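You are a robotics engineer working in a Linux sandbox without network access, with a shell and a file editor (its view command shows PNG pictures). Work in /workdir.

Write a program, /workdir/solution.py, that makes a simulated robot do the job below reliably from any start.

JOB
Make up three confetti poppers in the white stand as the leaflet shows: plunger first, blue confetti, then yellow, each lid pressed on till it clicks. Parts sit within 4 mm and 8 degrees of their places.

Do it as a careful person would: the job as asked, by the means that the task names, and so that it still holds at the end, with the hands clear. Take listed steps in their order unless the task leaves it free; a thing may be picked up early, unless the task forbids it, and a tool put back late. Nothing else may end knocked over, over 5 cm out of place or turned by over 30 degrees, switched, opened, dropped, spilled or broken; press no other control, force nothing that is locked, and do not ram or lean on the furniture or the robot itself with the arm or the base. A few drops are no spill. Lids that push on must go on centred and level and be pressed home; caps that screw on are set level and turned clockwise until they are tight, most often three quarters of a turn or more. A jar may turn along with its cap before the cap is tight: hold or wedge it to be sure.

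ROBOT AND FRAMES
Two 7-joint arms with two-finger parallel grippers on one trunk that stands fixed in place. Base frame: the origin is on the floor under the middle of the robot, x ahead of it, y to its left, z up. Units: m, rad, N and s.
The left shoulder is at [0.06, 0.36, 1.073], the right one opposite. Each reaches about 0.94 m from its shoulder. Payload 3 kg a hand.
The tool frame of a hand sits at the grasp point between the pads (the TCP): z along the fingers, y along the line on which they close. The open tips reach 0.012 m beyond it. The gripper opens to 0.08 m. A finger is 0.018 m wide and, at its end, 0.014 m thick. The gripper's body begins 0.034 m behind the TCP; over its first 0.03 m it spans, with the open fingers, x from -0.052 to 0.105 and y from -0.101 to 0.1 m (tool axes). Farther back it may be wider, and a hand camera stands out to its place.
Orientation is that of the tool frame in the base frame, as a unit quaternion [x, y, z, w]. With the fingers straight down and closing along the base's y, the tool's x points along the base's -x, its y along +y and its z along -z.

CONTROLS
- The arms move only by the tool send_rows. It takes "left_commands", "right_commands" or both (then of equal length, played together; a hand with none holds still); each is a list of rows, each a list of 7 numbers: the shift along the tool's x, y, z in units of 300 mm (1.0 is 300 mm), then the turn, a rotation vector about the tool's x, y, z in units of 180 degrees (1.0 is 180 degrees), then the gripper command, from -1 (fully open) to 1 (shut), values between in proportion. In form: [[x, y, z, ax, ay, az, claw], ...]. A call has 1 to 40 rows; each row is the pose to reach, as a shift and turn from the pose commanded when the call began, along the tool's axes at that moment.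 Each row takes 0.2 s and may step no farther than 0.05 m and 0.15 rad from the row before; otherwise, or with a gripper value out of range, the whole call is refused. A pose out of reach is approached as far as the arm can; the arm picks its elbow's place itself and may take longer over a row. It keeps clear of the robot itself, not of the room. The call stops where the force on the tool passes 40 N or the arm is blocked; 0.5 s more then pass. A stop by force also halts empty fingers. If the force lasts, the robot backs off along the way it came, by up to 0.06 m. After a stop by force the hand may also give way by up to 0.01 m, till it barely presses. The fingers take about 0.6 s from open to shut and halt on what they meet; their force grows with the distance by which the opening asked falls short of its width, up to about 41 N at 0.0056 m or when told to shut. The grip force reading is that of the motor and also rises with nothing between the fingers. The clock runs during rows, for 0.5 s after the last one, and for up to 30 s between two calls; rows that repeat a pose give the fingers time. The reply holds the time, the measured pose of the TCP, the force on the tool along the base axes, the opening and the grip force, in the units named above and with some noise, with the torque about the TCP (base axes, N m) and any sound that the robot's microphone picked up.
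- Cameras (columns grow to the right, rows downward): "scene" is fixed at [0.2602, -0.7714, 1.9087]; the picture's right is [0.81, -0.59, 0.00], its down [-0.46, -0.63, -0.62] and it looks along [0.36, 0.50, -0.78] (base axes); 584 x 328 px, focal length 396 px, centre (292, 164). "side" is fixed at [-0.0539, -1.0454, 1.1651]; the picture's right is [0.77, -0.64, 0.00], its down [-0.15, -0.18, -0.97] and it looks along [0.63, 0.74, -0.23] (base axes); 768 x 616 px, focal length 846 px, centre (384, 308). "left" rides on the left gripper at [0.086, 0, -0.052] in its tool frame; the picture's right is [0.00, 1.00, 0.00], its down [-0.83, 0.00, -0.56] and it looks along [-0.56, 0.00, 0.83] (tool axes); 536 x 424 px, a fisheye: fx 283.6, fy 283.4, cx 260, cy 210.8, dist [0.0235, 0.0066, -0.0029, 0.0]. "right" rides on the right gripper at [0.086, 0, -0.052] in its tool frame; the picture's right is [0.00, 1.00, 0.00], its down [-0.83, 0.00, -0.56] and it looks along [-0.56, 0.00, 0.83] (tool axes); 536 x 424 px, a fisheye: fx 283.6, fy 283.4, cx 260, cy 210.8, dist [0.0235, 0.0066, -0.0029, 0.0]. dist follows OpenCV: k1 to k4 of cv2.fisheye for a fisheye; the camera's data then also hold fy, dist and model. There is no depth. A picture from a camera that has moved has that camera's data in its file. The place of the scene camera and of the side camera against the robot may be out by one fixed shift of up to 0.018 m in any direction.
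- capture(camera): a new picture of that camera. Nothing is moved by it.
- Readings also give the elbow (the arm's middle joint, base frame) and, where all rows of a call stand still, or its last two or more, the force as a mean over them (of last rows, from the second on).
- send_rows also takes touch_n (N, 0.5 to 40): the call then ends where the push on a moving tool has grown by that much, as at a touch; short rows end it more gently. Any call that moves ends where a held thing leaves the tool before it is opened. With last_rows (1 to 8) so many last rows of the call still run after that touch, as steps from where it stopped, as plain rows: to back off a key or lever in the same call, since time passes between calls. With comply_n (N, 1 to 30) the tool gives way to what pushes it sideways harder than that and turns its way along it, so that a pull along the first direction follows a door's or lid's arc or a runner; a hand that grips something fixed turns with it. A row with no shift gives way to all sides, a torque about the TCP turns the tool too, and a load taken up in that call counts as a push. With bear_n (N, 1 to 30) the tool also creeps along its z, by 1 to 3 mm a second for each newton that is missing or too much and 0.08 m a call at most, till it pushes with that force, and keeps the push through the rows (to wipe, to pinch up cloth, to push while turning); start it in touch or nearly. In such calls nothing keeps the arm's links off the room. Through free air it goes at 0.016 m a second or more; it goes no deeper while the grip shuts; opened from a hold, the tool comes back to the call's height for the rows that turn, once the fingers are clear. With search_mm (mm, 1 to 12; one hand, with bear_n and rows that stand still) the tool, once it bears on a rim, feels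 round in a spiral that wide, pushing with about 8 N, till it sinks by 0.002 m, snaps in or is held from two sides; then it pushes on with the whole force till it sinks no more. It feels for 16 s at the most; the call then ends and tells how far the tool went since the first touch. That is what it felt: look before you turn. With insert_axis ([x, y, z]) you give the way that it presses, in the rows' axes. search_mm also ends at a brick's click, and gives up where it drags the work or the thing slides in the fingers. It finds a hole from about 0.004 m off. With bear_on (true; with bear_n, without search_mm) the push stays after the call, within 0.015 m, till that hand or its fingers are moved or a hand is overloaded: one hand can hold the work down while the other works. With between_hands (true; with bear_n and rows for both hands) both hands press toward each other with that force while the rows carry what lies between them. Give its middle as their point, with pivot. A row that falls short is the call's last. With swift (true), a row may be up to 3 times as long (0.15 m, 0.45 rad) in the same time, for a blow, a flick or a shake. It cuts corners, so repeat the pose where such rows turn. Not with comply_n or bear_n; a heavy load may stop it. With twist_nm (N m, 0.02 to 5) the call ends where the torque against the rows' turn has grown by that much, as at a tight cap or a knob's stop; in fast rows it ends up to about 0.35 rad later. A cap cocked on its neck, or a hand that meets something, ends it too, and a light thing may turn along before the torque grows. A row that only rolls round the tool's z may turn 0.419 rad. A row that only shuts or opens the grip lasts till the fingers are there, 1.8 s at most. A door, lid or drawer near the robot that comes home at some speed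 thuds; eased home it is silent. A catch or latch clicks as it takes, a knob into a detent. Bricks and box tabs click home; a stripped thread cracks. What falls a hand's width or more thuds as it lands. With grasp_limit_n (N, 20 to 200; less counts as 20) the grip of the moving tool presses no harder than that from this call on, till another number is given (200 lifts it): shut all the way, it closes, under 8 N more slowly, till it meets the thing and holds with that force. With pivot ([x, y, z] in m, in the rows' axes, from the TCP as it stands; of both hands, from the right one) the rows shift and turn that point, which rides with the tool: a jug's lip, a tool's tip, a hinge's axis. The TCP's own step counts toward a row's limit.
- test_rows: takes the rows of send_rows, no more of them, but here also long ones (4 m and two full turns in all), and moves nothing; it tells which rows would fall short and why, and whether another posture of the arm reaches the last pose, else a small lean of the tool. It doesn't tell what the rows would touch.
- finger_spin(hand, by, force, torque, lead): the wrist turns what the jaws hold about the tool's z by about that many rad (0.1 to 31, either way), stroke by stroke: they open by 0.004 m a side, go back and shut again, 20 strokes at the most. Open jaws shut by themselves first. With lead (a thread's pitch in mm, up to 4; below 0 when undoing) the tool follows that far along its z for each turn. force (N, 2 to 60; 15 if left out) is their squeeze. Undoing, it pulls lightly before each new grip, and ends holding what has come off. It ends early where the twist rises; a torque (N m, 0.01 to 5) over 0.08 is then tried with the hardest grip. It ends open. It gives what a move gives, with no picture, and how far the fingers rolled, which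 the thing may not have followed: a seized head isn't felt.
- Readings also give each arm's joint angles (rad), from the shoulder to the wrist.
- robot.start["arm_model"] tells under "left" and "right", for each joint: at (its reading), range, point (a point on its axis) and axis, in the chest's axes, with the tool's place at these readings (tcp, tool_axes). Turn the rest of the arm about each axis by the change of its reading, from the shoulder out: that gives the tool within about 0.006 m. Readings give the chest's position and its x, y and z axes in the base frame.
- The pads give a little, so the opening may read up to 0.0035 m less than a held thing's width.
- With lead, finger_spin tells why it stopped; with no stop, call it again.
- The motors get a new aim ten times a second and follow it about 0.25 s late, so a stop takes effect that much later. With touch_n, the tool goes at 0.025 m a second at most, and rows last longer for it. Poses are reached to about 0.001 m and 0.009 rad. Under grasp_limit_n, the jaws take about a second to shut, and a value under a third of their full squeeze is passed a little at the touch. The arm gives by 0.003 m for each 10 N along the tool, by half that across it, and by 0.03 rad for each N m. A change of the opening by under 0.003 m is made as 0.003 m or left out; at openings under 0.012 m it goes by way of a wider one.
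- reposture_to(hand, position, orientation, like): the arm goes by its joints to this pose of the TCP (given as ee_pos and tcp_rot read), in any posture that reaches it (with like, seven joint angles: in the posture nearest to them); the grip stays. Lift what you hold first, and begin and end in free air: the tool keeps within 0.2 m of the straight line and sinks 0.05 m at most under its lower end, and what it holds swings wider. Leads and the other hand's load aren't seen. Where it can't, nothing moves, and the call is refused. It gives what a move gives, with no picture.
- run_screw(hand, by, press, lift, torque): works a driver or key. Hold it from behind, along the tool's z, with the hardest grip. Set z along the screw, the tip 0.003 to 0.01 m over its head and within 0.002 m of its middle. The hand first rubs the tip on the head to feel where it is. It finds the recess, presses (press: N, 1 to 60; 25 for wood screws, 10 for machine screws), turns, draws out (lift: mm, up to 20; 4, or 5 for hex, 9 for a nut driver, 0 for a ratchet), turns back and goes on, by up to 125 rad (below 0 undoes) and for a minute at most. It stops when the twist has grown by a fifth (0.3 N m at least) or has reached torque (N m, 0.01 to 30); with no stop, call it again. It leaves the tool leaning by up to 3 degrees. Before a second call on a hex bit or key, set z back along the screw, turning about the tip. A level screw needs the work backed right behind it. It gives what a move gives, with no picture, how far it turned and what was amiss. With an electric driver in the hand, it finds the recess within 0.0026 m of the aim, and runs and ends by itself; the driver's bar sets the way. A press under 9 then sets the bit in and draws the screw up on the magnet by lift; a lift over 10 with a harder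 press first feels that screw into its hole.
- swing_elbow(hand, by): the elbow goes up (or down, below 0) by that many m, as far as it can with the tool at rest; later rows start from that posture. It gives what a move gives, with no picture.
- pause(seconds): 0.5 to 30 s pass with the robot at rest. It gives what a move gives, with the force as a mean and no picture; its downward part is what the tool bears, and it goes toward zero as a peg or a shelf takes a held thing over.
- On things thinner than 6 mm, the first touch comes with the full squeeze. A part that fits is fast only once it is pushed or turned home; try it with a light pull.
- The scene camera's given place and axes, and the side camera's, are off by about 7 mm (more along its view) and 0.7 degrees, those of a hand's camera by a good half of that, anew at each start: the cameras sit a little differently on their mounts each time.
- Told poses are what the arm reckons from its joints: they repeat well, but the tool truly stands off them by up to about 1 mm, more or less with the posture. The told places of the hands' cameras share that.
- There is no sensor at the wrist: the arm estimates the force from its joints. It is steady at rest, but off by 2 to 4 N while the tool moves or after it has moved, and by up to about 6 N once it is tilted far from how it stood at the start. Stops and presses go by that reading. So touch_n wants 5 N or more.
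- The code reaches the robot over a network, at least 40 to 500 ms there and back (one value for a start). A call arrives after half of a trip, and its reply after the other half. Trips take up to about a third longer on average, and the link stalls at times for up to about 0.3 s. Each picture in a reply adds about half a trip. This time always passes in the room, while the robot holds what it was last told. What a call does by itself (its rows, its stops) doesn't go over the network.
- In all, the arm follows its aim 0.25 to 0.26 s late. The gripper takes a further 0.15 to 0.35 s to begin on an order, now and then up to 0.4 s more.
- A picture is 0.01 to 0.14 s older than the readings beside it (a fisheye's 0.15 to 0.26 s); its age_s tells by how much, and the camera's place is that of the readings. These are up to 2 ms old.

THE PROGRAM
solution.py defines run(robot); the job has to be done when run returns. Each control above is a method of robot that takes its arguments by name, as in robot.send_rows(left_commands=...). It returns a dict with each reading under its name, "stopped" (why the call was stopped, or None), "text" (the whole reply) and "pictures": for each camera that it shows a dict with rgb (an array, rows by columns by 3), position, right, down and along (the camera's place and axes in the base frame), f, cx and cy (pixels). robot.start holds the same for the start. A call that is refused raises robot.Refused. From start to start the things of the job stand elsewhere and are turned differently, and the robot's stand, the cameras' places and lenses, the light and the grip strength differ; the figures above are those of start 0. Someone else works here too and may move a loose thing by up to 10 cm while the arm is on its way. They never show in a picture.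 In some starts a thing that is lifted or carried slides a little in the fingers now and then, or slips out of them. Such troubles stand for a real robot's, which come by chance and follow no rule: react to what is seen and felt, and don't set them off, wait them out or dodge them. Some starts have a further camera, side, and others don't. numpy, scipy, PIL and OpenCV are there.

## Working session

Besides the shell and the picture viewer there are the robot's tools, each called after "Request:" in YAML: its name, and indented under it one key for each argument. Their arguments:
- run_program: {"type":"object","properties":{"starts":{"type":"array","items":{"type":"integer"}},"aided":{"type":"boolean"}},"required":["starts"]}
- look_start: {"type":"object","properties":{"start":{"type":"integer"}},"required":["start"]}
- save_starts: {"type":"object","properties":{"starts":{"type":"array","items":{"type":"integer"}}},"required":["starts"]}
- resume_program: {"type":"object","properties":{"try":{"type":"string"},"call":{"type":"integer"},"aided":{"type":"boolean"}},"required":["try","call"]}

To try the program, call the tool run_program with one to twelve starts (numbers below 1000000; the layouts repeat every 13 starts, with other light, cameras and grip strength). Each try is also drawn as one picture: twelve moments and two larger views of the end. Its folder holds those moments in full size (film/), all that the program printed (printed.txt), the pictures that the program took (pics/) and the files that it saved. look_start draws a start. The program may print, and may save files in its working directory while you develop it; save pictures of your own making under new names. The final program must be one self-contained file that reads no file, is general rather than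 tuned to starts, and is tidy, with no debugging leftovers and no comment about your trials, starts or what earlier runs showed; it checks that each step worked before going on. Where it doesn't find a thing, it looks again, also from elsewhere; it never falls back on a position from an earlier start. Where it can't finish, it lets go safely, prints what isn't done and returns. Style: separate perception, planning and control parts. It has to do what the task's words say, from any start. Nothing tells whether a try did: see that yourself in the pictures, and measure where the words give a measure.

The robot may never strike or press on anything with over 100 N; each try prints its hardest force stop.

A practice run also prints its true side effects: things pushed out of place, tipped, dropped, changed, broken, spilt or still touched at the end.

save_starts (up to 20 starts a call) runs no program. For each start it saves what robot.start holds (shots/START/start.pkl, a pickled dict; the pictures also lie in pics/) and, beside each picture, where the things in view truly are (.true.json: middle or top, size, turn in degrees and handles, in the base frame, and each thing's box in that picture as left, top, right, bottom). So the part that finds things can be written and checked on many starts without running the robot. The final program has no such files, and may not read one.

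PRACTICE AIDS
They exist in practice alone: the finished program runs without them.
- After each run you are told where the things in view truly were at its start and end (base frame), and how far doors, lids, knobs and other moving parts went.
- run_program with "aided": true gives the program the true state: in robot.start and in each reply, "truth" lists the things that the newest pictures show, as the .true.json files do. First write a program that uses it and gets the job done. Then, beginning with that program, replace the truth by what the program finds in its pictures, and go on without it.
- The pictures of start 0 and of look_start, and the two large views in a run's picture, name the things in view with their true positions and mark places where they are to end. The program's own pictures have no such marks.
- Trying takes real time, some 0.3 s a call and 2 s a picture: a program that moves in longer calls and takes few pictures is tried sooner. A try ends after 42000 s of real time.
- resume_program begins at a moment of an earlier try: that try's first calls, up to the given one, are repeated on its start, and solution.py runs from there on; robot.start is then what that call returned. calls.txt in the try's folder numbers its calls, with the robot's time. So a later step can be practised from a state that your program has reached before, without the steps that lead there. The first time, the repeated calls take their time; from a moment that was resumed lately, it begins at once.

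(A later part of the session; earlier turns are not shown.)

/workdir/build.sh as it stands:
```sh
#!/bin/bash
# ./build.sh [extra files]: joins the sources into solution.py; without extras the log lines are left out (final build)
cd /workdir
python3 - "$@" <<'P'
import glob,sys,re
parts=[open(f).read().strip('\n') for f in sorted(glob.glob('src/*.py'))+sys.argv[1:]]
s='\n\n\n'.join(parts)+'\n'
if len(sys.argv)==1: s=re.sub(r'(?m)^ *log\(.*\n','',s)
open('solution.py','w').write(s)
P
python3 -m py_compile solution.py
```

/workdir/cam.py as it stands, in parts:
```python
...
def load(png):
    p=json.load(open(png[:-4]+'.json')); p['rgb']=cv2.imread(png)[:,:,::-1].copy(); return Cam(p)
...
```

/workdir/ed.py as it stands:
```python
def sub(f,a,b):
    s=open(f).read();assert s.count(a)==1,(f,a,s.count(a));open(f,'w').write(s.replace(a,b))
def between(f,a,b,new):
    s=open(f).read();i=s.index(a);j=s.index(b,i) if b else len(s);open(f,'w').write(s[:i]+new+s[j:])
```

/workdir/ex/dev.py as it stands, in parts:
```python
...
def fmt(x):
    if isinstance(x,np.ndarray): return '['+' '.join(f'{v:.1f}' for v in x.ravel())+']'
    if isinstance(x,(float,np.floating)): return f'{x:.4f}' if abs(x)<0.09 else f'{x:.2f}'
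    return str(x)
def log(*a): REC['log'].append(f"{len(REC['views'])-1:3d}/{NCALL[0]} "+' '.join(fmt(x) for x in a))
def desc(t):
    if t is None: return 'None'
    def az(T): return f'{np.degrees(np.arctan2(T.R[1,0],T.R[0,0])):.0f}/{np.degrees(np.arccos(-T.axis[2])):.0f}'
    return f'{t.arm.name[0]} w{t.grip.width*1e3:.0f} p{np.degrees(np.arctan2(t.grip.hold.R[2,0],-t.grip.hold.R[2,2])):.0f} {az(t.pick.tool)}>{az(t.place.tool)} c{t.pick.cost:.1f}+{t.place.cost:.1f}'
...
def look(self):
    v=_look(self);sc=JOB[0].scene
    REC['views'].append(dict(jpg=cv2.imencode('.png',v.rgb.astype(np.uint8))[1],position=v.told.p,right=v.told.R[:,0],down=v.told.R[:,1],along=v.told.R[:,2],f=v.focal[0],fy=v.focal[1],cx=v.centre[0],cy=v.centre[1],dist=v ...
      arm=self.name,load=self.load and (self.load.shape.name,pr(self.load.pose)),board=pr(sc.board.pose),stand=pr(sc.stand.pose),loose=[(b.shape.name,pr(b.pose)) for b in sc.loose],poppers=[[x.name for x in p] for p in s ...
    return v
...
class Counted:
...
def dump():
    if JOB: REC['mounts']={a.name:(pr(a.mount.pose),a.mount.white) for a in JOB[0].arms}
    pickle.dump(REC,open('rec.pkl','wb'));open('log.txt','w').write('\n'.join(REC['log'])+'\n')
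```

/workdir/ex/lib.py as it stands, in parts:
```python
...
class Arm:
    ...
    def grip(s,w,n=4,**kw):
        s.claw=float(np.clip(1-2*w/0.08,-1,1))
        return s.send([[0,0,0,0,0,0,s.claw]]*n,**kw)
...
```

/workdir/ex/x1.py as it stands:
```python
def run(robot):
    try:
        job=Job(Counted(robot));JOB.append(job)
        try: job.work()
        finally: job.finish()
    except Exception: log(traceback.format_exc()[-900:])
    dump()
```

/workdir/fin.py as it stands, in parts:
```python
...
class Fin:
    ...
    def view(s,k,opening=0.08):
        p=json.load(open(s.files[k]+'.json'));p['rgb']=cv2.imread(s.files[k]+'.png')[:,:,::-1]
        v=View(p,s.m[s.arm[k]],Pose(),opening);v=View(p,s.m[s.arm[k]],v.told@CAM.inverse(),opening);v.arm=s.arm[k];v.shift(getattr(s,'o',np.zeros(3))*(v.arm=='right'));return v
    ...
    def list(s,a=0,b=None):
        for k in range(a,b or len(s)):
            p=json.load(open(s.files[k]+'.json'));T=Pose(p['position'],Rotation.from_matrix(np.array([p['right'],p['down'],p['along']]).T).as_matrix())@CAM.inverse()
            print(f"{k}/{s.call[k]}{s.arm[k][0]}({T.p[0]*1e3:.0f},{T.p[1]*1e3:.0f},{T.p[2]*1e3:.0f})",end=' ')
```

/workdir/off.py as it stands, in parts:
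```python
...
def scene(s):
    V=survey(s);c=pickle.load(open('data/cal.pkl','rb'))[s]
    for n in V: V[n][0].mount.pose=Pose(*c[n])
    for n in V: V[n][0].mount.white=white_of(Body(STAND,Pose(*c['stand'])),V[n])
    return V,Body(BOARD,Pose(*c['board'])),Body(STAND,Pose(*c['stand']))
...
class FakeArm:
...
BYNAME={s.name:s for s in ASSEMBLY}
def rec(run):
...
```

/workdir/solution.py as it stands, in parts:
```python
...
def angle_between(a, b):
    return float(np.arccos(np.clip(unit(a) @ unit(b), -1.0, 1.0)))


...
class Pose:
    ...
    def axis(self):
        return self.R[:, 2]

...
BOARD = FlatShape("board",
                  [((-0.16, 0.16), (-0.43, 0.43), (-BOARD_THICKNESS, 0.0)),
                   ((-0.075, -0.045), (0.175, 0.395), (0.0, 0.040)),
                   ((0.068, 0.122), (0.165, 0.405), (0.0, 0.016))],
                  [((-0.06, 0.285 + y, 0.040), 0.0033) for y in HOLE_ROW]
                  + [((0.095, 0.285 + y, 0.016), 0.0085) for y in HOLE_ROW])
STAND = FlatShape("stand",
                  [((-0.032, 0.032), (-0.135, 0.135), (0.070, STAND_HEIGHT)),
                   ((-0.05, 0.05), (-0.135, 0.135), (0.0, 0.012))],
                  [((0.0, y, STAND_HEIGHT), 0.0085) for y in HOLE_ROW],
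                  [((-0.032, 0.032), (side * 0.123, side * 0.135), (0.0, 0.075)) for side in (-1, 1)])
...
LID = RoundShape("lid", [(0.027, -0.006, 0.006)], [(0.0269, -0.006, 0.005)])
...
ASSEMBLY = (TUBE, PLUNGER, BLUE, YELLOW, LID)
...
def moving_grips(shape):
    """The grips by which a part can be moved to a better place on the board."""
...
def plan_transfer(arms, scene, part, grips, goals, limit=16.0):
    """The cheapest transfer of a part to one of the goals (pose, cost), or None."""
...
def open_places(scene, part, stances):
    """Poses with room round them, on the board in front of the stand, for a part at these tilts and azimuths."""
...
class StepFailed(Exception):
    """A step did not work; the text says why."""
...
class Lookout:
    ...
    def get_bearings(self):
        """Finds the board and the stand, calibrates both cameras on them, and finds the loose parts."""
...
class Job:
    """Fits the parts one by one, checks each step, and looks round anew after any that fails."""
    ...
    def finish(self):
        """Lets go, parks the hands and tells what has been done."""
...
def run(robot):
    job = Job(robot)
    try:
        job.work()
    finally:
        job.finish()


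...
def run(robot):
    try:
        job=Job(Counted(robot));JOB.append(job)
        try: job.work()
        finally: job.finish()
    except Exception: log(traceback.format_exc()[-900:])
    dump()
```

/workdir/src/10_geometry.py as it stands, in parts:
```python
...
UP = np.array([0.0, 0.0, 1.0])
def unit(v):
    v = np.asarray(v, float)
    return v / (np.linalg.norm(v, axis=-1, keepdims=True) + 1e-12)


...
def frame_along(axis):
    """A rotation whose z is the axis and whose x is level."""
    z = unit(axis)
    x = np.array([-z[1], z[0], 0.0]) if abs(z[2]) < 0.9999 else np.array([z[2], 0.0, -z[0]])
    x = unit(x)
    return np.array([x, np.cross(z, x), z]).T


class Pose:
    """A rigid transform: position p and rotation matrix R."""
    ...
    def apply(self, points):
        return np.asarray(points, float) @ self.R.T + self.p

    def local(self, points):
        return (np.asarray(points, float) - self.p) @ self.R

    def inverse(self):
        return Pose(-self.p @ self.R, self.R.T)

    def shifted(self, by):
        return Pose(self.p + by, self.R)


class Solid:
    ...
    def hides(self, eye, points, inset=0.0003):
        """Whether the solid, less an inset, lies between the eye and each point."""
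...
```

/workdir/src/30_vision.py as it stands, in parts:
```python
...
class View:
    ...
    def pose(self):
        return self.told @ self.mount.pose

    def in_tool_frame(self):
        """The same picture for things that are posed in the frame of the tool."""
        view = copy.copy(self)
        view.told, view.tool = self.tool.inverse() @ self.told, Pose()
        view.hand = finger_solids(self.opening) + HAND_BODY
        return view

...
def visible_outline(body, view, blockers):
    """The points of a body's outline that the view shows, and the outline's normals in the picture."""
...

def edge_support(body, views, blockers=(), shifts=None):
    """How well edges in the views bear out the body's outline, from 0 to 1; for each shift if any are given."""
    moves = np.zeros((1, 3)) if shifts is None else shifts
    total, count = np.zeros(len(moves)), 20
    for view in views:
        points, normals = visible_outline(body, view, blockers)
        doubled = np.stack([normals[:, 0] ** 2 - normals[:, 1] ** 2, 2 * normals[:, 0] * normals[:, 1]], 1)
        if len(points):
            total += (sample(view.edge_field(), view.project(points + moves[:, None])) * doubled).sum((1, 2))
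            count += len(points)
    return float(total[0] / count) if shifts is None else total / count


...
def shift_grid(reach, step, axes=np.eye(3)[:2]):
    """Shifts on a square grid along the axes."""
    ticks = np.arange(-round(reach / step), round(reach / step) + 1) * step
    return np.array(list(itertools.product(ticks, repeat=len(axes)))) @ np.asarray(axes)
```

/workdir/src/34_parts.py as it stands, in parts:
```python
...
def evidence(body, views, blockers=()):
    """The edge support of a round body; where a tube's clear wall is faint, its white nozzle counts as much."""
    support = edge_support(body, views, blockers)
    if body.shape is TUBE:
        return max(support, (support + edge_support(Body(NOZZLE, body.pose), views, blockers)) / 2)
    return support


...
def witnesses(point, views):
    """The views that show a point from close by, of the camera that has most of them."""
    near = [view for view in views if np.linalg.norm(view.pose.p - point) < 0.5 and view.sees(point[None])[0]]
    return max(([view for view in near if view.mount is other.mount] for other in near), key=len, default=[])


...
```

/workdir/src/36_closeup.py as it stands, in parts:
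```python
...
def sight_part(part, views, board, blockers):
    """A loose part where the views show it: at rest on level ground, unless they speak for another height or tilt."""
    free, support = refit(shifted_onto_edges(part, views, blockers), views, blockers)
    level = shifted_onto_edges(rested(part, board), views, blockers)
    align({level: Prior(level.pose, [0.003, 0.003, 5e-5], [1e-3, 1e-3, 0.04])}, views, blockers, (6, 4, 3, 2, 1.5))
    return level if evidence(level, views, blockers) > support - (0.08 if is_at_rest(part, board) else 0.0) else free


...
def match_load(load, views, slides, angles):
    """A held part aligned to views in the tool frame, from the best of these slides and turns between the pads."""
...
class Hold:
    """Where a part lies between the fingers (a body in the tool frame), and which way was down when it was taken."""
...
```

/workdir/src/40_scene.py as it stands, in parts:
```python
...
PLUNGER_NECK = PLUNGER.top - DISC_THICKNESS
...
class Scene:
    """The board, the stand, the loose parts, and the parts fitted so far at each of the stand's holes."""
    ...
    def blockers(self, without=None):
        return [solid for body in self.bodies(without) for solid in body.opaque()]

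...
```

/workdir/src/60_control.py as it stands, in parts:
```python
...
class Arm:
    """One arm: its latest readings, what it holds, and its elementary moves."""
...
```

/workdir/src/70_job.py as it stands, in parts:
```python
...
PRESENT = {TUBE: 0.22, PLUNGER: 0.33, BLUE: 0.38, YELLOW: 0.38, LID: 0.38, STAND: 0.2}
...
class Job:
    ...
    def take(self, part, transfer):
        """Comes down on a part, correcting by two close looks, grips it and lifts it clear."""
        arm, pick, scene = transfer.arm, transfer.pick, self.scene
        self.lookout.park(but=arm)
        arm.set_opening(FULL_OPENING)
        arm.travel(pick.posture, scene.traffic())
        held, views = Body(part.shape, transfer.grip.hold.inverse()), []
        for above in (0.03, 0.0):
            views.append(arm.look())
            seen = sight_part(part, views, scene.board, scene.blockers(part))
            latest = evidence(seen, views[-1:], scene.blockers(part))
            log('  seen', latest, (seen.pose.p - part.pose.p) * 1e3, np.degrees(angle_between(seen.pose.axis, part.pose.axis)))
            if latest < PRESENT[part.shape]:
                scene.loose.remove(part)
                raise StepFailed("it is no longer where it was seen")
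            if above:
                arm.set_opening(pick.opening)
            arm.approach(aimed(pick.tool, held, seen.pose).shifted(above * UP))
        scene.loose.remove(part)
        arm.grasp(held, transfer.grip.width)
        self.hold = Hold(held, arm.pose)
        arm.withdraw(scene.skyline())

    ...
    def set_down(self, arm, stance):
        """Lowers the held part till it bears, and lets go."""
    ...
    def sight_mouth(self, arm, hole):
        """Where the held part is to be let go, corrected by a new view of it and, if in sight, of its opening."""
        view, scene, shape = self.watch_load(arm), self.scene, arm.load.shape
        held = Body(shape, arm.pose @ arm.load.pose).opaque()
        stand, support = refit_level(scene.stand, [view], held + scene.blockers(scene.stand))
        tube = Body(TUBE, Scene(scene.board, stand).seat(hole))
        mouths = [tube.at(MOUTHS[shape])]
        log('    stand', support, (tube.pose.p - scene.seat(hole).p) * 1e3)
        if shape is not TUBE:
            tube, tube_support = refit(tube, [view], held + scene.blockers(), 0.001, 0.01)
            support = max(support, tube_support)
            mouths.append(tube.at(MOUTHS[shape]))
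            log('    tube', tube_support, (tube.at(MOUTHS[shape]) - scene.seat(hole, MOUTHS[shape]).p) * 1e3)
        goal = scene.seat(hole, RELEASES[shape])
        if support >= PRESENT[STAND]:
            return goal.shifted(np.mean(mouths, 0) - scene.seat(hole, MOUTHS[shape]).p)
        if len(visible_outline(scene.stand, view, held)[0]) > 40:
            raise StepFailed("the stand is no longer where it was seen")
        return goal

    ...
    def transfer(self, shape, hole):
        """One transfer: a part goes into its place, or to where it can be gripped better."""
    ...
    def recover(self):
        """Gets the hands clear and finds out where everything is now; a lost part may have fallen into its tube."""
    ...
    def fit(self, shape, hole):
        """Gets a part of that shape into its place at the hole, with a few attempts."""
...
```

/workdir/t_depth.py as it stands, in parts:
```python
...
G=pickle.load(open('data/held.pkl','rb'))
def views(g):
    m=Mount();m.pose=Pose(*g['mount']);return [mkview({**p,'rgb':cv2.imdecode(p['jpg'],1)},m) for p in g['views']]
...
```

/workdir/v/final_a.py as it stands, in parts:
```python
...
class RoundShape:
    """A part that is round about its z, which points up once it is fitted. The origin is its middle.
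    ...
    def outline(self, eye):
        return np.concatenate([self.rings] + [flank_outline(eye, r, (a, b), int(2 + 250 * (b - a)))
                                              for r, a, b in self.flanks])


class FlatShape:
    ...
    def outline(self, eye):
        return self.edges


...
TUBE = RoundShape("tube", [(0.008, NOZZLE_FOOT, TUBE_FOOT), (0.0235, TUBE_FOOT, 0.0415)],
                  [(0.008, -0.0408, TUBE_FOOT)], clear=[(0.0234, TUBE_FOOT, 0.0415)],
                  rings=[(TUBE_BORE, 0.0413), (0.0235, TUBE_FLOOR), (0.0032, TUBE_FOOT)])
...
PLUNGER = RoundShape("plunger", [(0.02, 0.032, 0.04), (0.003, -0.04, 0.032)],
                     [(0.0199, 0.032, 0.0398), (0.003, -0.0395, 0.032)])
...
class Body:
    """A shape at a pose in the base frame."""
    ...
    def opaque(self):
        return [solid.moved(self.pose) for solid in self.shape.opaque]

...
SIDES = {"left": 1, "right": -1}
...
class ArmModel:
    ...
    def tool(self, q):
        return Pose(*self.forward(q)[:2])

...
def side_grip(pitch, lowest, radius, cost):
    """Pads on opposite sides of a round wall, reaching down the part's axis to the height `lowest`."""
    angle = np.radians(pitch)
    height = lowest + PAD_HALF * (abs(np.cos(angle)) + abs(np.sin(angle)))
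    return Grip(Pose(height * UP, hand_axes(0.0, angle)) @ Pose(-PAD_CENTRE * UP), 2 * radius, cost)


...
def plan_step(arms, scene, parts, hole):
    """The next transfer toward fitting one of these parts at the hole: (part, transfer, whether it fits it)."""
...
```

View /workdir/v/a.png

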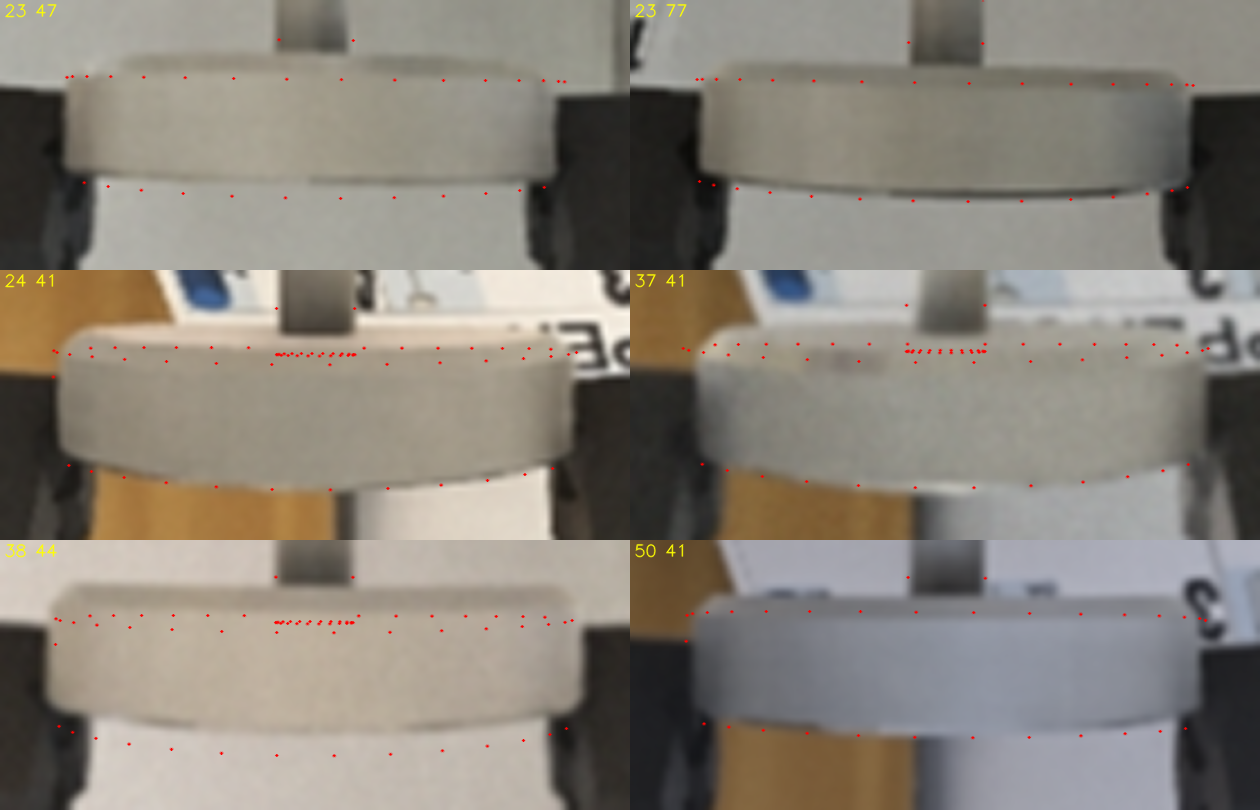

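```bash
cd /workdir && export OMP_NUM_THREADS=1 && cat > t_ax.py <<'P'
from t_depth import *
def three(h,V):
    downs=unit(np.linspace(h.down,-UP@V[-1].tool.R,5)*[1,0,1]);V=[v.in_tool_frame() for v in V]
    sinking=(downs[:,None]*np.arange(0.002,0.018,0.001)[:,None]).reshape(-1,3)
    ax=shift_grid(0.003,0.0005,[h.load.pose.axis])
    return [match_load(h.load,V,np.zeros((1,3)),[0]),match_load(h.load,V,ax,[0]),match_load(h.load,V,sinking,[0]),match_load(h.load,V,shift_grid(0.014,0.002,np.eye(3)[[0,2]]),range(-30,31,6))]
def show(n,h,f): print(n,*[f'{s:.2f}{((b.pose.p-h.load.pose.p)[[0,2]]*1e3).round(1)}' for b,s in f],flush=True)
part=int(sys.argv[1]);M=[]
for g in G[part::2]:
    h=Hold(Body(PLUNGER,Pose(*g['load'])),Pose(*g['grasp']))
    for j,v in enumerate(views(g)[:2]):
        f=three(h,[v]);s=[x[1] for x in f];m=max(s[2]-.09,s[3]-.2);M.append((m-s[0],m-s[1],s[1]-s[0]))
        if m-s[0]>-0.02 or s[1]-s[0]>0.06 or s[1]-s[0]<-0.03: show(f"{g['run'][-2:]}/{g['k']+j}",h,f)
print(np.percentile(M,[50,90,97],axis=0).T.round(2))
if part:
    F=Fin('016_start54')
    for pick,ks in ((40,([41],[41,42],[43])),(70,([71],[72],[72,73]))):
      for e in (0,-0.0006):
        l=Body(PLUNGER,side_grip(-40,PLUNGER_NECK,0.02,0).hold.inverse());l.pose=l.pose.shifted(-e*l.pose.axis);h=Hold(l,F[pick].tool)
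        for k in ks: show(k,h,three(h,[F.view(x,0.0385) for x in k]))
P
python3 t_ax.py 0 > v/b1.txt 2>&1 & python3 t_ax.py 1 > v/b2.txt 2>&1; wait; cat v/b1.txt v/b2.txt
```

```text
24/42 0.51[-0.   0.3] 0.41[0.4 1.1] 0.50[-1.4  1.3] 0.55[-4.9  3.7]
32/74 0.59[0.2 0.6] 0.54[0.3 1.6] 0.54[0.  1.8] 0.59[0.2 0.6]
28/51 0.52[-0.3  0.2] 0.43[1.5 0.2] 0.40[-1.1  2.7] 0.55[-1.8  1.4]
29/235 0.41[-0.2  0.6] 0.50[-0.3 -0.4] 0.40[-0.7  1.1] 0.49[-3.1  1.1]
29/236 0.32[0.3 0.2] 0.40[-0.6 -0.4] 0.33[-1.1  1.3] 0.40[-3.1  1. ]
35/88 0.08[-0.3  0.2] 0.15[ 4.  -0.7] 0.50[-1.6  7.5] 0.49[-2.1  7.9]
38/56 0.43[0.2 0.5] 0.43[0.3 0.5] 0.57[-1.6  2.1] 0.48[-5.9  5.4]
41/86 0.42[ 0.5 -0.3] 0.31[0.7 0.9] 0.31[-0.7  2. ] 0.31[-0.8  2.2]
41/87 0.28[0.3 1.1] 0.28[0.2 1.2] 0.24[-0.9  2.1] 0.48[-11.1   7.8]
42/129 0.55[ 0.4 -0.2] 0.49[0.3 1.3] 0.48[0.1 1.5] 0.55[ 0.4 -0.2]
46/52 0.49[-0.2  0.5] 0.49[-0.2  0.5] 0.61[-2.6  2.5] 0.62[-2.7  2.6]
47/53 0.41[ 0.2 -0.5] 0.53[ 0.2 -1.5] 0.41[-4.4 12.6] 0.57[-5.8  3.6]
47/61 0.57[ 0.7 -1. ] 0.54[ 0.8 -0.1] 0.54[0.6 0.1] 0.57[ 0.7 -1. ]
49/74 0.15[ 0.1 -0.8] 0.53[3.3 1.7] 0.53[3.3 1.7] 0.54[3.5 0.1]
49/75 0.20[ 0.8 -0.1] 0.54[3.  1.2] 0.54[3.  1.2] 0.54[ 3.2 -0.4]
49/84 0.52[-1.9  2.3] 0.42[0.2 1.1] 0.51[-2.7  3.2] 0.50[-3.2  2.8]
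49/85 0.52[-1.7  2.2] 0.43[-0.1  1.2] 0.53[-2.3  2.9] 0.50[-3.5  3. ]
55/60 0.52[-0.4  0.8] 0.60[-0.5 -0.6] 0.51[-0.7  1.1] 0.52[-0.4  0.8]
55/61 0.41[-0.1  0.7] 0.47[-0.4 -0.5] 0.40[-0.6  1.1] 0.41[-0.1  0.7]
55/69 0.40[-0.   0.7] 0.52[-0.9 -0.4] 0.39[-3.4 10.3] 0.52[-6.9  3.4]
55/70 0.43[-0.8  1.1] 0.50[-0.8 -0.6] 0.43[-1.1  1.4] 0.56[-6.5  3. ]
57/44 0.53[0.2 0.1] 0.60[0.3 0.8] 0.60[-0.   1.2] 0.60[0.1 1.1]
57/62 0.55[-0.3 -0.8] 0.51[-0.5 -0.9] 0.47[-4.6 14.7] 0.43[-1.4 -0.7]
[[-0.09 -0.05  0.04]
 [-0.1  -0.07  0.  ]
 [ 0.    0.05  0.1 ]]
24/59 0.60[0.7 0.6] 0.49[0.4 1.6] 0.49[0.2 1.9] 0.49[-2.9  4.3]
25/68 0.53[0.5 0.6] 0.46[0.4 1.2] 0.48[-0.1  1.7] 0.53[0.5 0.6]
25/69 0.46[0.1 0.1] 0.33[0.7 1. ] 0.32[-0.3  1.9] 0.54[-13.9   9.8]
31/64 0.47[-0.7  0. ] 0.34[0.7 1.4] 0.36[-0.3  2.2] 0.53[-7.5  5.4]
40/55 0.44[ 0.7 -0.6] 0.36[0.5 1.6] 0.35[0.2 1.8] 0.48[-12.4   8. ]
41/54 0.13[-0.2  0.3] 0.35[2.4 1.2] 0.48[-6.6  9.4] 0.54[-2.2  2.9]
41/55 0.15[-0.1 -0.1] 0.35[2.1 1.5] 0.49[-6.2  9. ] 0.54[-2.1  2.7]
41/83 0.31[0.  0.8] 0.31[0.  0.8] 0.63[0.6 4.7] 0.65[0.9 4.5]
45/50 0.51[-0.1  0.5] 0.44[0.3 0.9] 0.45[-0.1  1.4] 0.51[-3.3  3.2]
45/58 0.51[ 0.3 -0.2] 0.46[0.  0.6] 0.54[-0.3  1. ] 0.51[ 0.3 -0.2]
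46/46 0.50[ 0.8 -1.3] 0.45[0.4 1.6] 0.44[0.2 1.8] 0.56[-8.   5.8]
46/47 0.41[-0.5 -0.2] 0.36[0.3 1.7] 0.35[0.1 1.9] 0.50[-7.8  5.7]
46/56 0.39[-0.3  1.3] 0.49[ 0.3 -1.8] 0.38[-0.6  1.5] 0.54[-4.4  2. ]
49/111 0.44[-0.5  1. ] 0.42[1.5 0.7] 0.52[-2.1  2.4] 0.48[-3.8  3.6]
51/53 0.39[-0.6  1.2] 0.50[-0.4 -0.4] 0.39[-0.8  1.4] 0.39[-0.6  1.2]
51/54 0.34[-0.2  0.7] 0.46[-0.6 -0.3] 0.34[-1.1  1.4] 0.45[-4.   1.6]
51/64 0.32[-0.2  0.5] 0.41[-0.8 -0.5] 0.34[-1.3  1.3] 0.42[-1.  -0.3]
[[-0.09 -0.06 -0.02]
 [-0.09 -0.07  0.01]
 [ 0.    0.03  0.11]]
[41] 0.06[-0.1  0.1] 0.44[1.  1.9] 0.50[-1.1  3.7] 0.54[-5.8  7.7]
[41, 42] 0.08[-0.1 -0.6] 0.51[0.7 2.2] 0.59[-4.9  7. ] 0.59[-5.6  7.6]
[43] 0.08[-0.3  0.1] 0.40[1.1 1.8] 0.47[-1.2  3.8] 0.56[-7.9  9.5]
[41] 0.07[ 0.2 -0.1] 0.44[1.5 2.3] 0.55[-6.   8.7] 0.47[4.  1.9]
[41, 42] 0.08[ 0.1 -0.1] 0.51[1.1 2.7] 0.59[-5.8  8.5] 0.51[3.9 1.9]
[43] 0.09[-0.   0.1] 0.43[1.4 2.4] 0.53[-5.9  8.6] 0.56[-7.5 10. ]
[71] 0.54[0.1 1.2] 0.54[0.1 1.3] 0.54[-0.1  1.4] 0.54[0.1 1.2]
[72] 0.45[-0.1  1.4] 0.53[ 0.4 -1.7] 0.43[-0.4  1.8] 0.58[-6.2  3.5]
[72, 73] 0.56[-0.2  0.2] 0.61[ 1.  -2.2] 0.46[-0.2  1.7] 0.65[-5.9  3.3]
[71] 0.53[ 1.  -1.5] 0.54[0.4 1.7] 0.54[0.3 1.9] 0.54[0.3 1.8]
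[72] 0.53[ 0.8 -1.3] 0.53[ 0.8 -1.3] 0.43[0.1 2.2] 0.53[ 0.8 -1.3]
[72, 73] 0.61[ 1.3 -1.7] 0.61[ 1.3 -1.7] 0.46[0.2 2.1] 0.61[ 1.3 -1.7]
```

```bash
cd /workdir && export OMP_NUM_THREADS=1 && cat > t_disc.py <<'P'
from t_depth import *
S=[(Pose(*g['load']),views(g)[0].in_tool_frame()) for g in G[::2] if g['views'][0]['opening']>0.03]
print(len(S))
def score(lo,hi,r=0.0199,tip=-0.0395):
    sh=RoundShape("plunger",[(0.02,0.032,0.04),(0.003,-0.04,0.032)],[(r,lo,hi),(0.003,tip,lo)]);o=[]
    for P,v in S:
        b,s=match_load(Body(sh,P),[v],shift_grid(0.003,0.0003,[P.axis]),[0]);d=b.pose.p-P.p;o.append((s,d@P.axis*1e3))
    o=np.array(o);print(lo,hi,r,tip,'support',np.percentile(o[:,0],[10,50]).round(3),o[:,0].mean().round(3),'axial',np.percentile(o[:,1],[10,50,90]).round(1),flush=True)
for a in eval(sys.argv[1]): score(*a)
P
python3 t_disc.py "[(0.032,0.0398),(0.0325,0.0398),(0.033,0.0398),(0.0335,0.0398)]" > v/b1.txt 2>&1 & python3 t_disc.py "[(0.0315,0.0398),(0.031,0.0398),(0.0305,0.0398),(0.03,0.0398)]" > v/b2.txt 2>&1; wait; cat v/b1.txt v/b2.txt
```

```text
50
0.032 0.0398 0.0199 -0.0395 support [0.417 0.512] 0.505 axial [-1.2 -0.4  0.6]
0.0325 0.0398 0.0199 -0.0395 support [0.43  0.526] 0.52 axial [-1.  -0.1  0.6]
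0.033 0.0398 0.0199 -0.0395 support [0.426 0.525] 0.515 axial [-1.3 -0.4  0.6]
0.0335 0.0398 0.0199 -0.0395 support [0.355 0.49 ] 0.482 axial [-2.  -0.6  0.5]
50
0.0315 0.0398 0.0199 -0.0395 support [0.4   0.517] 0.507 axial [-1.1 -0.4  0.5]
0.031 0.0398 0.0199 -0.0395 support [0.405 0.516] 0.503 axial [-0.8  0.1  0.7]
0.0305 0.0398 0.0199 -0.0395 support [0.384 0.491] 0.481 axial [-0.4  0.3  1.1]
0.03 0.0398 0.0199 -0.0395 support [0.346 0.441] 0.436 axial [-0.3  0.7  2.1]
```

```bash
cd /workdir && export OMP_NUM_THREADS=1 && python3 - <<'P'
from ed import *
between('src/36_closeup.py','''        fits = [match_load(self.load, views, np.zeros((1, 3)), [0]),''','def has_colour','''        awry = shift_grid(0.003 * (self.load.shape is PLUNGER), 0.0005, [self.load.pose.axis])
        fits = [match_load(self.load, views, slides, [0]) for slides in (np.zeros((1, 3)), awry, sinking)]
        fits.append(match_load(self.load, views, shift_grid(0.014, 0.002, np.eye(3)[[0, 2]]), range(-30, 31, 3)))
        best = np.argmax([support - doubt for (_, support), doubt in zip(fits, (0.0, 0.01, 0.09, 0.2))])
        log('    fit', *[f'{s:.2f}' + fmt((b.pose.p - self.load.pose.p)[[0, 2]] * 1e3) for b, s in fits])
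        return (*fits[best], best > 1)


''')
P
./build.sh ex/dev.py ex/x1.py
python3 - <<'P'
from fin import *
F=Fin('016_start62');sc=Scene(F.board,F.stand);sc.poppers=[[TUBE],[TUBE],[]]
sc.loose=[Body(BYNAME[n],Pose(p,R)) for n,p,R in pickle.load(open('v/l62.pkl','rb'))]
st=pickle.load(open('shots/0/start.pkl','rb'));arms=[FakeArm(n,st) for n in SIDES]
t=Body(TUBE,Pose([0.7426,0.3869,0.7839],frame_along([-0.7077,0.0996,0.6994])));sc.loose.append(t)
t0=time.time();p,tr,f=plan_step(arms,sc,[t],2);print(desc(tr),f,time.time()-t0)
V=[F[k] for k in range(35,46)]
s=sight_part(t,witnesses(t.pose.p,V),sc.board,sc.blockers(t));print(s.pose.p,s.pose.axis)
for k in (59,84,108,134,148):
    s=sight_part(t,[F[k]],sc.board,sc.blockers(t));print(k,s.pose.p,s.pose.axis,evidence(s,[F[k]],sc.blockers(t)))
P
grep -nE "FAILED|==" runs/012_start23/log.txt | sed -n 5,16p | cut -c1-110
```

```text
l p-15 3/31>120/15 c0.8+0.6 True 0.3883328437805176
[0.7427 0.3869 0.7839] [-0.7072  0.0994  0.7   ]
59 [0.743  0.3866 0.7838] [-0.7046  0.1027  0.7022] 0.6284376584977811
84 [0.7432 0.387  0.7833] [-0.7045  0.0992  0.7027] 0.7011466497377918
108 [0.743  0.387  0.7837] [-0.7045  0.0983  0.7028] 0.6387120831336514
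134 [0.743  0.387  0.7844] [-0.7047  0.1012  0.7023] 0.4712780616788705
148 [0.7427 0.3869 0.7839] [-0.7044  0.1016  0.7025] 0.7237097920001216
60: 41/236 == plunger 0 l w8 p180 170/16>-85/24 c0.4+0.5 False
67: 44/263 == plunger 0 r w40 p-40 -0/37>-120/40 c0.6+0.6 True
117: 58/340 == plunger 1 l w8 p180 -73/53>95/24 c0.6+0.5 False
124: 60/358   FAILED it left the fingers
128: 71/404 == plunger 1 l w8 p180 176/23>-79/42 c0.9+0.7 False
135: 74/437 == plunger 1 r w40 p-40 -10/38>-140/40 c0.5+0.7 True
153: 80/478 == plunger 2 None True
154: 80/478   FAILED none lies where it can be gripped
157: 91/524 == plunger 2 None True
158: 91/524   FAILED none lies where it can be gripped
161:102/571 == plunger 2 None True
162:102/571   FAILED none lies where it can be gripped
```

```bash
cd /workdir && export OMP_NUM_THREADS=1 && sed -n 476,478p runs/012_start23/calls.txt; sed -n 261,263p runs/016_start62/calls.txt; grep -m1 "== lid" runs/015_start47/log.txt; cat > mkres.py <<'P'
"python3 mkres.py BY POPPERS BODY : builds a practice solution.py for resume_program"
import sys,pickle,subprocess
st=pickle.load(open('shots/0/start.pkl','rb'));am={n:{'point':[list(map(float,st['arm_model'][n]['point'][0]))]} for n in ('left','right')}
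open('ex/res.py','w').write(f'''def run(robot):
    global find_board
    r=Counted(robot);r.start=dict(robot.pause(seconds=0.5));r.start['arm_model']={am}
    r.start['pictures']={{n:robot.capture(camera=n)['pictures'][n] for n in SIDES}}
    keep=find_board;find_board=lambda v:Body(BOARD,Pose([0.75,{sys.argv[1]},0.749]))
    try:
        job=Job(r);JOB.append(job);find_board=keep;scene=job.scene
        scene.stand=Body(STAND,Pose([0.8,{sys.argv[1]},0.749]));scene.poppers=[list(ASSEMBLY[:k]) for k in {sys.argv[2]}]
        job.lookout.get_bearings()
        exec(open_body,globals(),dict(job=job,scene=scene))
        job.finish()
    except Exception: log(traceback.format_exc()[-900:])
    dump()
open_body={sys.argv[3]!r}
''')
subprocess.run('./build.sh ex/dev.py ex/res.py',shell=True)
P
python3 -c "
from off import *
print(rec('012_start23').raw[50]['board'][0],rec('015_start47').raw[50]['board'][0])"
```

```text
476 834.2 s reposture_to
477 835.5 s pause
478 835.8 s capture
261 428.0 s capture
262 430.6 s reposture_to
263 432.4 s reposture_to
100/670 == lid 2 l w54 p20 -110/20>-10/20 c0.9+0.8 True
[0.7497 0.0203 0.7491] [0.7502 0.1205 0.7486]
```

```bash
cd /workdir && export OMP_NUM_THREADS=1 && python3 mkres.py 0.02 "(2,2,1)" "job.fit(PLUNGER,2)" && tail -5 solution.py; sed -n 668,670p runs/015_start47/calls.txt
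```

```text
        exec(open_body,globals(),dict(job=job,scene=scene))
        job.finish()
    except Exception: log(traceback.format_exc()[-900:])
    dump()
open_body='job.fit(PLUNGER,2)'
668 1060.5 s reposture_to
669 1061.7 s pause
670 1062.0 s capture
```

Request:
resume_program:
  try: "012_start23"
  call: 477
  aided: false

```text
start 23: the program ran to its end; ended at 1551 s after 380 calls; force stops 0; side effects: none; picture: runs/017_start23/film.png
truly, at the start (base frame, m): popper tube middle [0.756, 0.39, 0.772], turned 81.0 degrees; popper plunger middle [0.626, 0.377, 0.761], turned 170.0 degrees; blue confetti stack middle [0.85, -0.18, 0.762], turned -90.0 degrees; yellow confetti stack middle [0.85, -0.265, 0.762], turned -90.0 degrees; popper tube middle [0.765, 0.469, 0.781], turned -3.0 degrees; popper plunger middle [0.739, 0.278, 0.761], turned 169.0 degrees; blue confetti stack middle [0.598, -0.401, 0.762], turned 14.0 degrees; yellow confetti stack middle [0.765, -0.18, 0.762], turned -90.0 degrees; popper tube middle [0.631, -0.018, 0.79], turned -141.0 degrees; popper plunger middle [0.611, 0.24, 0.759], turned 126.0 degrees; blue confetti stack middle [0.765, -0.265, 0.762], turned -90.0 degrees; yellow confetti stack middle [0.84, -0.371, 0.762], turned 174.0 degrees; popper lid middle [0.675, -0.18, 0.755], turned -90.0 degrees; popper lid middle [0.675, -0.265, 0.755], turned -90.0 degrees; popper lid middle [0.694, -0.39, 0.755], turned 64.0 degrees; popper kit board middle [0.75, 0.02, 0.764], turned -90.0 degrees
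truly, at the end (base frame, m): popper tube middle [0.799, 0.104, 0.859], turned -65.0 degrees; popper plunger middle [0.8, -0.071, 0.871], turned 164.0 degrees; blue confetti stack middle [0.85, -0.18, 0.762], turned -90.0 degrees; yellow confetti stack middle [0.85, -0.265, 0.762], turned -90.0 degrees; popper tube middle [0.8, 0.019, 0.859], turned -11.0 degrees; popper plunger middle [0.799, 0.019, 0.805], turned 170.0 degrees; blue confetti stack middle [0.598, -0.401, 0.762], turned 14.0 degrees; yellow confetti stack middle [0.765, -0.18, 0.762], turned -90.0 degrees; popper tube middle [0.801, -0.066, 0.859], turned 178.0 degrees; popper plunger middle [0.799, 0.104, 0.805], turned -102.0 degrees; blue confetti stack middle [0.765, -0.265, 0.762], turned -90.0 degrees; yellow confetti stack middle [0.84, -0.371, 0.762], turned 174.0 degrees; popper lid middle [0.675, -0.18, 0.755], turned -90.0 degrees; popper lid middle [0.675, -0.265, 0.755], turned -90.0 degrees; popper lid middle [0.694, -0.39, 0.755], turned 64.0 degrees
plunger for popper 3: it is no longer where it was seen; looking again
plunger for popper 3: it is no longer where it was seen; looking again
plunger for popper 3: it is no longer where it was seen; looking again
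Not done: popper 1 lacks its blue confetti, yellow confetti, lid.
Not done: popper 2 lacks its blue confetti, yellow confetti, lid.
Not done: popper 3 lacks its blue confetti, yellow confetti, lid.
```

```bash
cd /workdir && grep -vE "cand|STOP|again|    fit| stand | tube " runs/017_start23/log.txt | cut -c1-150 | head -60
```

```text
 20/90 bearings 0.80 0.61 0.59 0.59 [800.0 20.6 749.2] [-1.0 -0.8 1.2]
 20/90   found blue confetti ['[15.1 -285.1 13.7]3', '[100.2 -200.2 13.9]2', '[-151.6 -421.3 13.6]2']
 20/90   found yellow confetti ['[100.1 -285.1 14.1]3', '[90.0 -391.0 14.6]3', '[15.2 -200.0 14.1]1']
 20/90   found lid ['[-74.8 -200.1 7.2]1', '[-74.8 -285.0 7.2]1', '[-55.8 -410.1 7.2]1']
 20/90   found plunger ['[-180.4 12.3 36.3]161']
 20/90 == plunger 2 l w6 p115 143/84>-144/26 c0.6+0.6 False
 21/100   seen 0.21 [-0.1 -0.2 -0.8] 0.25
 21/100   FAILED it is no longer where it was seen
 32/147   found plunger ['[-181.3 12.7 35.0]160']
 32/147 == plunger 2 l w6 p115 -140/85>-144/26 c0.6+0.6 False
 33/157   seen 0.10 [-0.4 3.4 -0.3] 1.32
 33/157   FAILED it is no longer where it was seen
 44/204   found plunger ['[-180.4 12.3 36.6]161']
 44/204 == plunger 2 l w6 p115 -103/82>-144/26 c0.7+0.6 False
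 45/213   seen 0.0000 [0.0 0.0 0.0] 0.0001
 45/213   FAILED it is no longer where it was seen
 56/261   found plunger ['[-180.1 12.6 36.9]161']
 56/261 == plunger 2 l w6 p125 10/37>-148/33 c0.6+0.8 False
 57/269   seen 0.60 [-1.0 -0.0 -0.5] 1.99
 58/273   seen 0.57 [-1.0 -0.3 -0.6] 1.72
 58/276   gripped 0.0050 0.0060
 59/288   set down [0.7 -0.1 0.1] [-1.1 -0.2 3.7]
 70/335   found plunger ['[-96.4 96.2 12.1]77']
 70/335 == plunger 2 l w40 p-40 54/37>120/40 c0.5+0.5 True
 71/342   seen 0.62 [0.5 -0.4 -0.0] 0.0547
 72/346   seen 0.64 [0.4 -0.4 0.0] 0.18
 72/349   gripped 0.0389 0.0400
 73/359   load  0.59 [0.4 0.1 0.2] [0.1 -0.1 -0.1]
 74/362   load  0.48 [0.2 0.3 0.6] [-0.0 -0.1 0.0]
 75/365   load  0.49 [0.4 0.1 -0.8] [0.0 0.4 -0.0]
 75/367   peck (0, 0) [0.5 0.1 0.4] 7.00
 76/376     seated 0.32
 76/377 END [2, 2, 2] set()
```

```bash
cd /workdir && export OMP_NUM_THREADS=1 && cat > t_vis.py <<'P'
from off import *
import os
res=[]
for d in sorted(glob.glob('runs/01[3-57]*')):
    if not os.path.exists(d+'/rec.pkl'): continue
    run=os.path.basename(d);R=rec(run);shape=None
    for l in R.log:
        w=l.split('/',1)[1].split()
        if '==' in w: shape=w[2]
        if len(w)>2 and w[1]=='seen':
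            k=int(l.split('/')[0]);v=R[k];sc=v.scene
            part=min([b for b in sc.loose if b.shape.name.startswith(shape)],key=lambda b:np.linalg.norm((b.pose.p-v.tool.p)[:2]))
            n=len(visible_outline(part,v,sc.blockers(part))[0]);o=part.shape.outline(part.pose.local(v.pose.p));P=part.pose.apply(o[:,0])
            m=(~np.any([s.hides(v.pose.p,P,0.0002) for s in part.opaque()],0)).sum()
            res.append((shape,n,n/m,float(w[2])))
            if n/m<0.55 or float(w[2])<PRESENT[part.shape]: print(run[-2:],k,shape,n,f'{n/m:.2f}',w[2])
for s in set(r[0] for r in res): print(s,np.percentile([r[1:3] for r in res if r[0]==s],[1,10,50],axis=0).T.round(2).tolist())
P
python3 t_vis.py
```

```text
29 36 tube 260 1.00 0.21
29 280 lid 65 1.00 -0.0443
37 45 plunger 92 0.85 0.0413
40 34 tube 260 1.00 0.10
42 22 tube 260 1.00 0.0145
46 60 blue 63 1.00 -0.0022
50 48 plunger 78 0.72 0.0707
51 105 lid 65 1.00 -0.0012
55 107 yellow 66 1.00 -0.0144
23 21 plunger 28 0.22 0.21
23 33 plunger 28 0.22 0.10
23 45 plunger 0 0.00 0.0000
lid [[49.0, 51.0, 64.0], [0.74, 0.8, 1.0]]
plunger [[52.96, 93.0, 110.0], [0.47, 0.9, 1.0]]
blue [[50.0, 60.0, 65.0], [0.76, 0.93, 1.0]]
yellow [[41.2, 60.0, 65.0], [0.76, 1.0, 1.0]]
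tube [[227.74, 234.0, 260.0], [0.91, 0.99, 1.0]]
```

```bash
cd /workdir && export OMP_NUM_THREADS=1 && python3 - <<'P'
from ed import *
sub('src/30_vision.py','''def edge_support(''','''def is_in_sight(body, view, blockers):
    """Whether enough of the body's outline would be in the picture to tell if it is there."""
    return len(visible_outline(body, view, blockers)[0]) > 40


def edge_support(''')
sub('src/70_job.py','if len(visible_outline(scene.stand, view, held)[0]) > 40:','if is_in_sight(scene.stand, view, held):')
between('src/70_job.py','        held, views = Body(part.shape, transfer.grip.hold.inverse()), []','            if above:\n','''        held, seen, views = Body(part.shape, transfer.grip.hold.inverse()), part, []
        for above in (0.03, 0.0):
            view, blockers = arm.look(), scene.blockers(part)
            if is_in_sight(part, view, blockers):
                views.append(view)
                seen = sight_part(part, views, scene.board, blockers)
                log('  seen', evidence(seen, [view], blockers), (seen.pose.p - part.pose.p) * 1e3, np.degrees(angle_between(seen.pose.axis, part.pose.axis)))
                if evidence(seen, [view], blockers) < PRESENT[part.shape]:
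                    scene.loose.remove(part)
                    raise StepFailed("it is no longer where it was seen")
''')
P
python3 - <<'P'
import subprocess
subprocess.run(['python3','mkres.py','0.12','(4,4,4)','''
import itertools
def move(goals_of):
    parts=[p for p in scene.loose if p.shape is LID];part=min(parts,key=lambda p:abs(p.pose.p[1]-0.1))
    t=plan_transfer(job.arms,scene,part,moving_grips(LID),[(g,0.0) for g in goals_of(part)]);log('== arrange',desc(t))
    job.take(part,t);job.set_down(t.arm,t.place)
move(lambda part:[open_places(scene,part,[(np.pi/2,a)])[0] for a in range(0,360,90)])
job.recover()
move(lambda part:open_places(scene,part,[(np.pi,0)])[::2])
scene.loose=[p for p in scene.loose if p.shape is not LID or p.pose.axis[2]>0.9]
job.recover()
scene.loose=[p for p in scene.loose if p.shape is not LID or p.pose.axis[2]<0.9]+[p for p in scene.loose if p.shape is LID and p.pose.axis[2]>=0.9]
_t=plan_step
globals()['plan_step']=lambda arms,sc,parts,hole:_t(arms,sc,[min(parts,key=lambda p:abs(p.pose.p[1]-0.1))],hole)
job.fit(LID,1);job.fit(LID,1)
'''])
P
sed -i 's/exec(open_body,globals(),dict(job=job,scene=scene))/globals().update(job=job,scene=scene);exec(open_body,globals())/' mkres.py ex/res.py; ./build.sh ex/dev.py ex/res.py; grep -n "exec(" solution.py
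```

```text
1962:        globals().update(job=job,scene=scene);exec(open_body,globals())
```

Request:
resume_program:
  try: "015_start47"
  call: 669
  aided: false

```text
start 47: the program ran to its end; ended at 1169 s after 75 calls; force stops 0; side effects: none; picture: runs/018_start47/film.png
truly, at the start (base frame, m): popper tube middle [0.76, 0.489, 0.79], turned -62.0 degrees; popper plunger middle [0.608, 0.602, 0.752], turned 166.0 degrees; blue confetti stack middle [0.85, -0.08, 0.762], turned -90.0 degrees; yellow confetti stack middle [0.85, -0.165, 0.762], turned -90.0 degrees; popper tube middle [0.866, 0.622, 0.763], turned 0.0 degrees; popper plunger middle [0.656, 0.444, 0.761], turned -175.0 degrees; blue confetti stack middle [0.765, -0.25, 0.762], turned -90.0 degrees; yellow confetti stack middle [0.765, -0.08, 0.762], turned -90.0 degrees; popper tube middle [0.625, 0.096, 0.79], turned 66.0 degrees; popper plunger middle [0.802, 0.342, 0.761], turned -16.0 degrees; blue confetti stack middle [0.765, -0.165, 0.762], turned -90.0 degrees; yellow confetti stack middle [0.837, -0.309, 0.762], turned 117.0 degrees; popper lid middle [0.675, -0.08, 0.755], turned -90.0 degrees; popper lid middle [0.675, -0.165, 0.755], turned -90.0 degrees; popper lid middle [0.696, -0.292, 0.755], turned -13.0 degrees
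truly, at the end (base frame, m): popper tube middle [0.801, 0.121, 0.859], turned -133.0 degrees; popper plunger middle [0.8, 0.035, 0.805], turned 124.0 degrees; blue confetti stack middle [0.799, 0.037, 0.858], turned -113.0 degrees; yellow confetti stack middle [0.799, 0.034, 0.884], turned -70.0 degrees; popper tube middle [0.8, 0.205, 0.859], turned -125.0 degrees; popper plunger middle [0.801, 0.12, 0.805], turned 117.0 degrees; blue confetti stack middle [0.8, 0.122, 0.858], turned -33.0 degrees; yellow confetti stack middle [0.8, 0.206, 0.884], turned -169.0 degrees; popper tube middle [0.8, 0.036, 0.859], turned 67.0 degrees; popper plunger middle [0.799, 0.205, 0.805], turned 63.0 degrees; blue confetti stack middle [0.802, 0.204, 0.858], turned -110.0 degrees; yellow confetti stack middle [0.8, 0.121, 0.884], turned 146.0 degrees; popper lid middle [0.675, -0.08, 0.755], turned -90.0 degrees; popper lid middle [0.675, -0.165, 0.755], turned -90.0 degrees; popper lid middle [0.696, -0.292, 0.755], turned -13.0 degrees; popper stand middle [0.8, 0.12, 0.79], turned -90.0 degrees
```

```bash
cd /workdir && cut -c1-150 runs/018_start47/log.txt | grep -v cand | tail -22
```

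```text
 16/72 bearings 0.85 0.57 0.0678 0.0325 [862.6 -52.8 755.1] [0.2 0.2 1.1]
 16/72 Traceback (most recent call last):
  File "solution.py", line 1961, in run
    job.lookout.get_bearings()
    ~~~~~~~~~~~~~~~~~~~~~~~~^^
  File "solution.py", line 1603, in get_bearings
    raise StepFailed("the stand or the board can't be made out")
<run_path>.StepFailed: the stand or the board can't be made out
```

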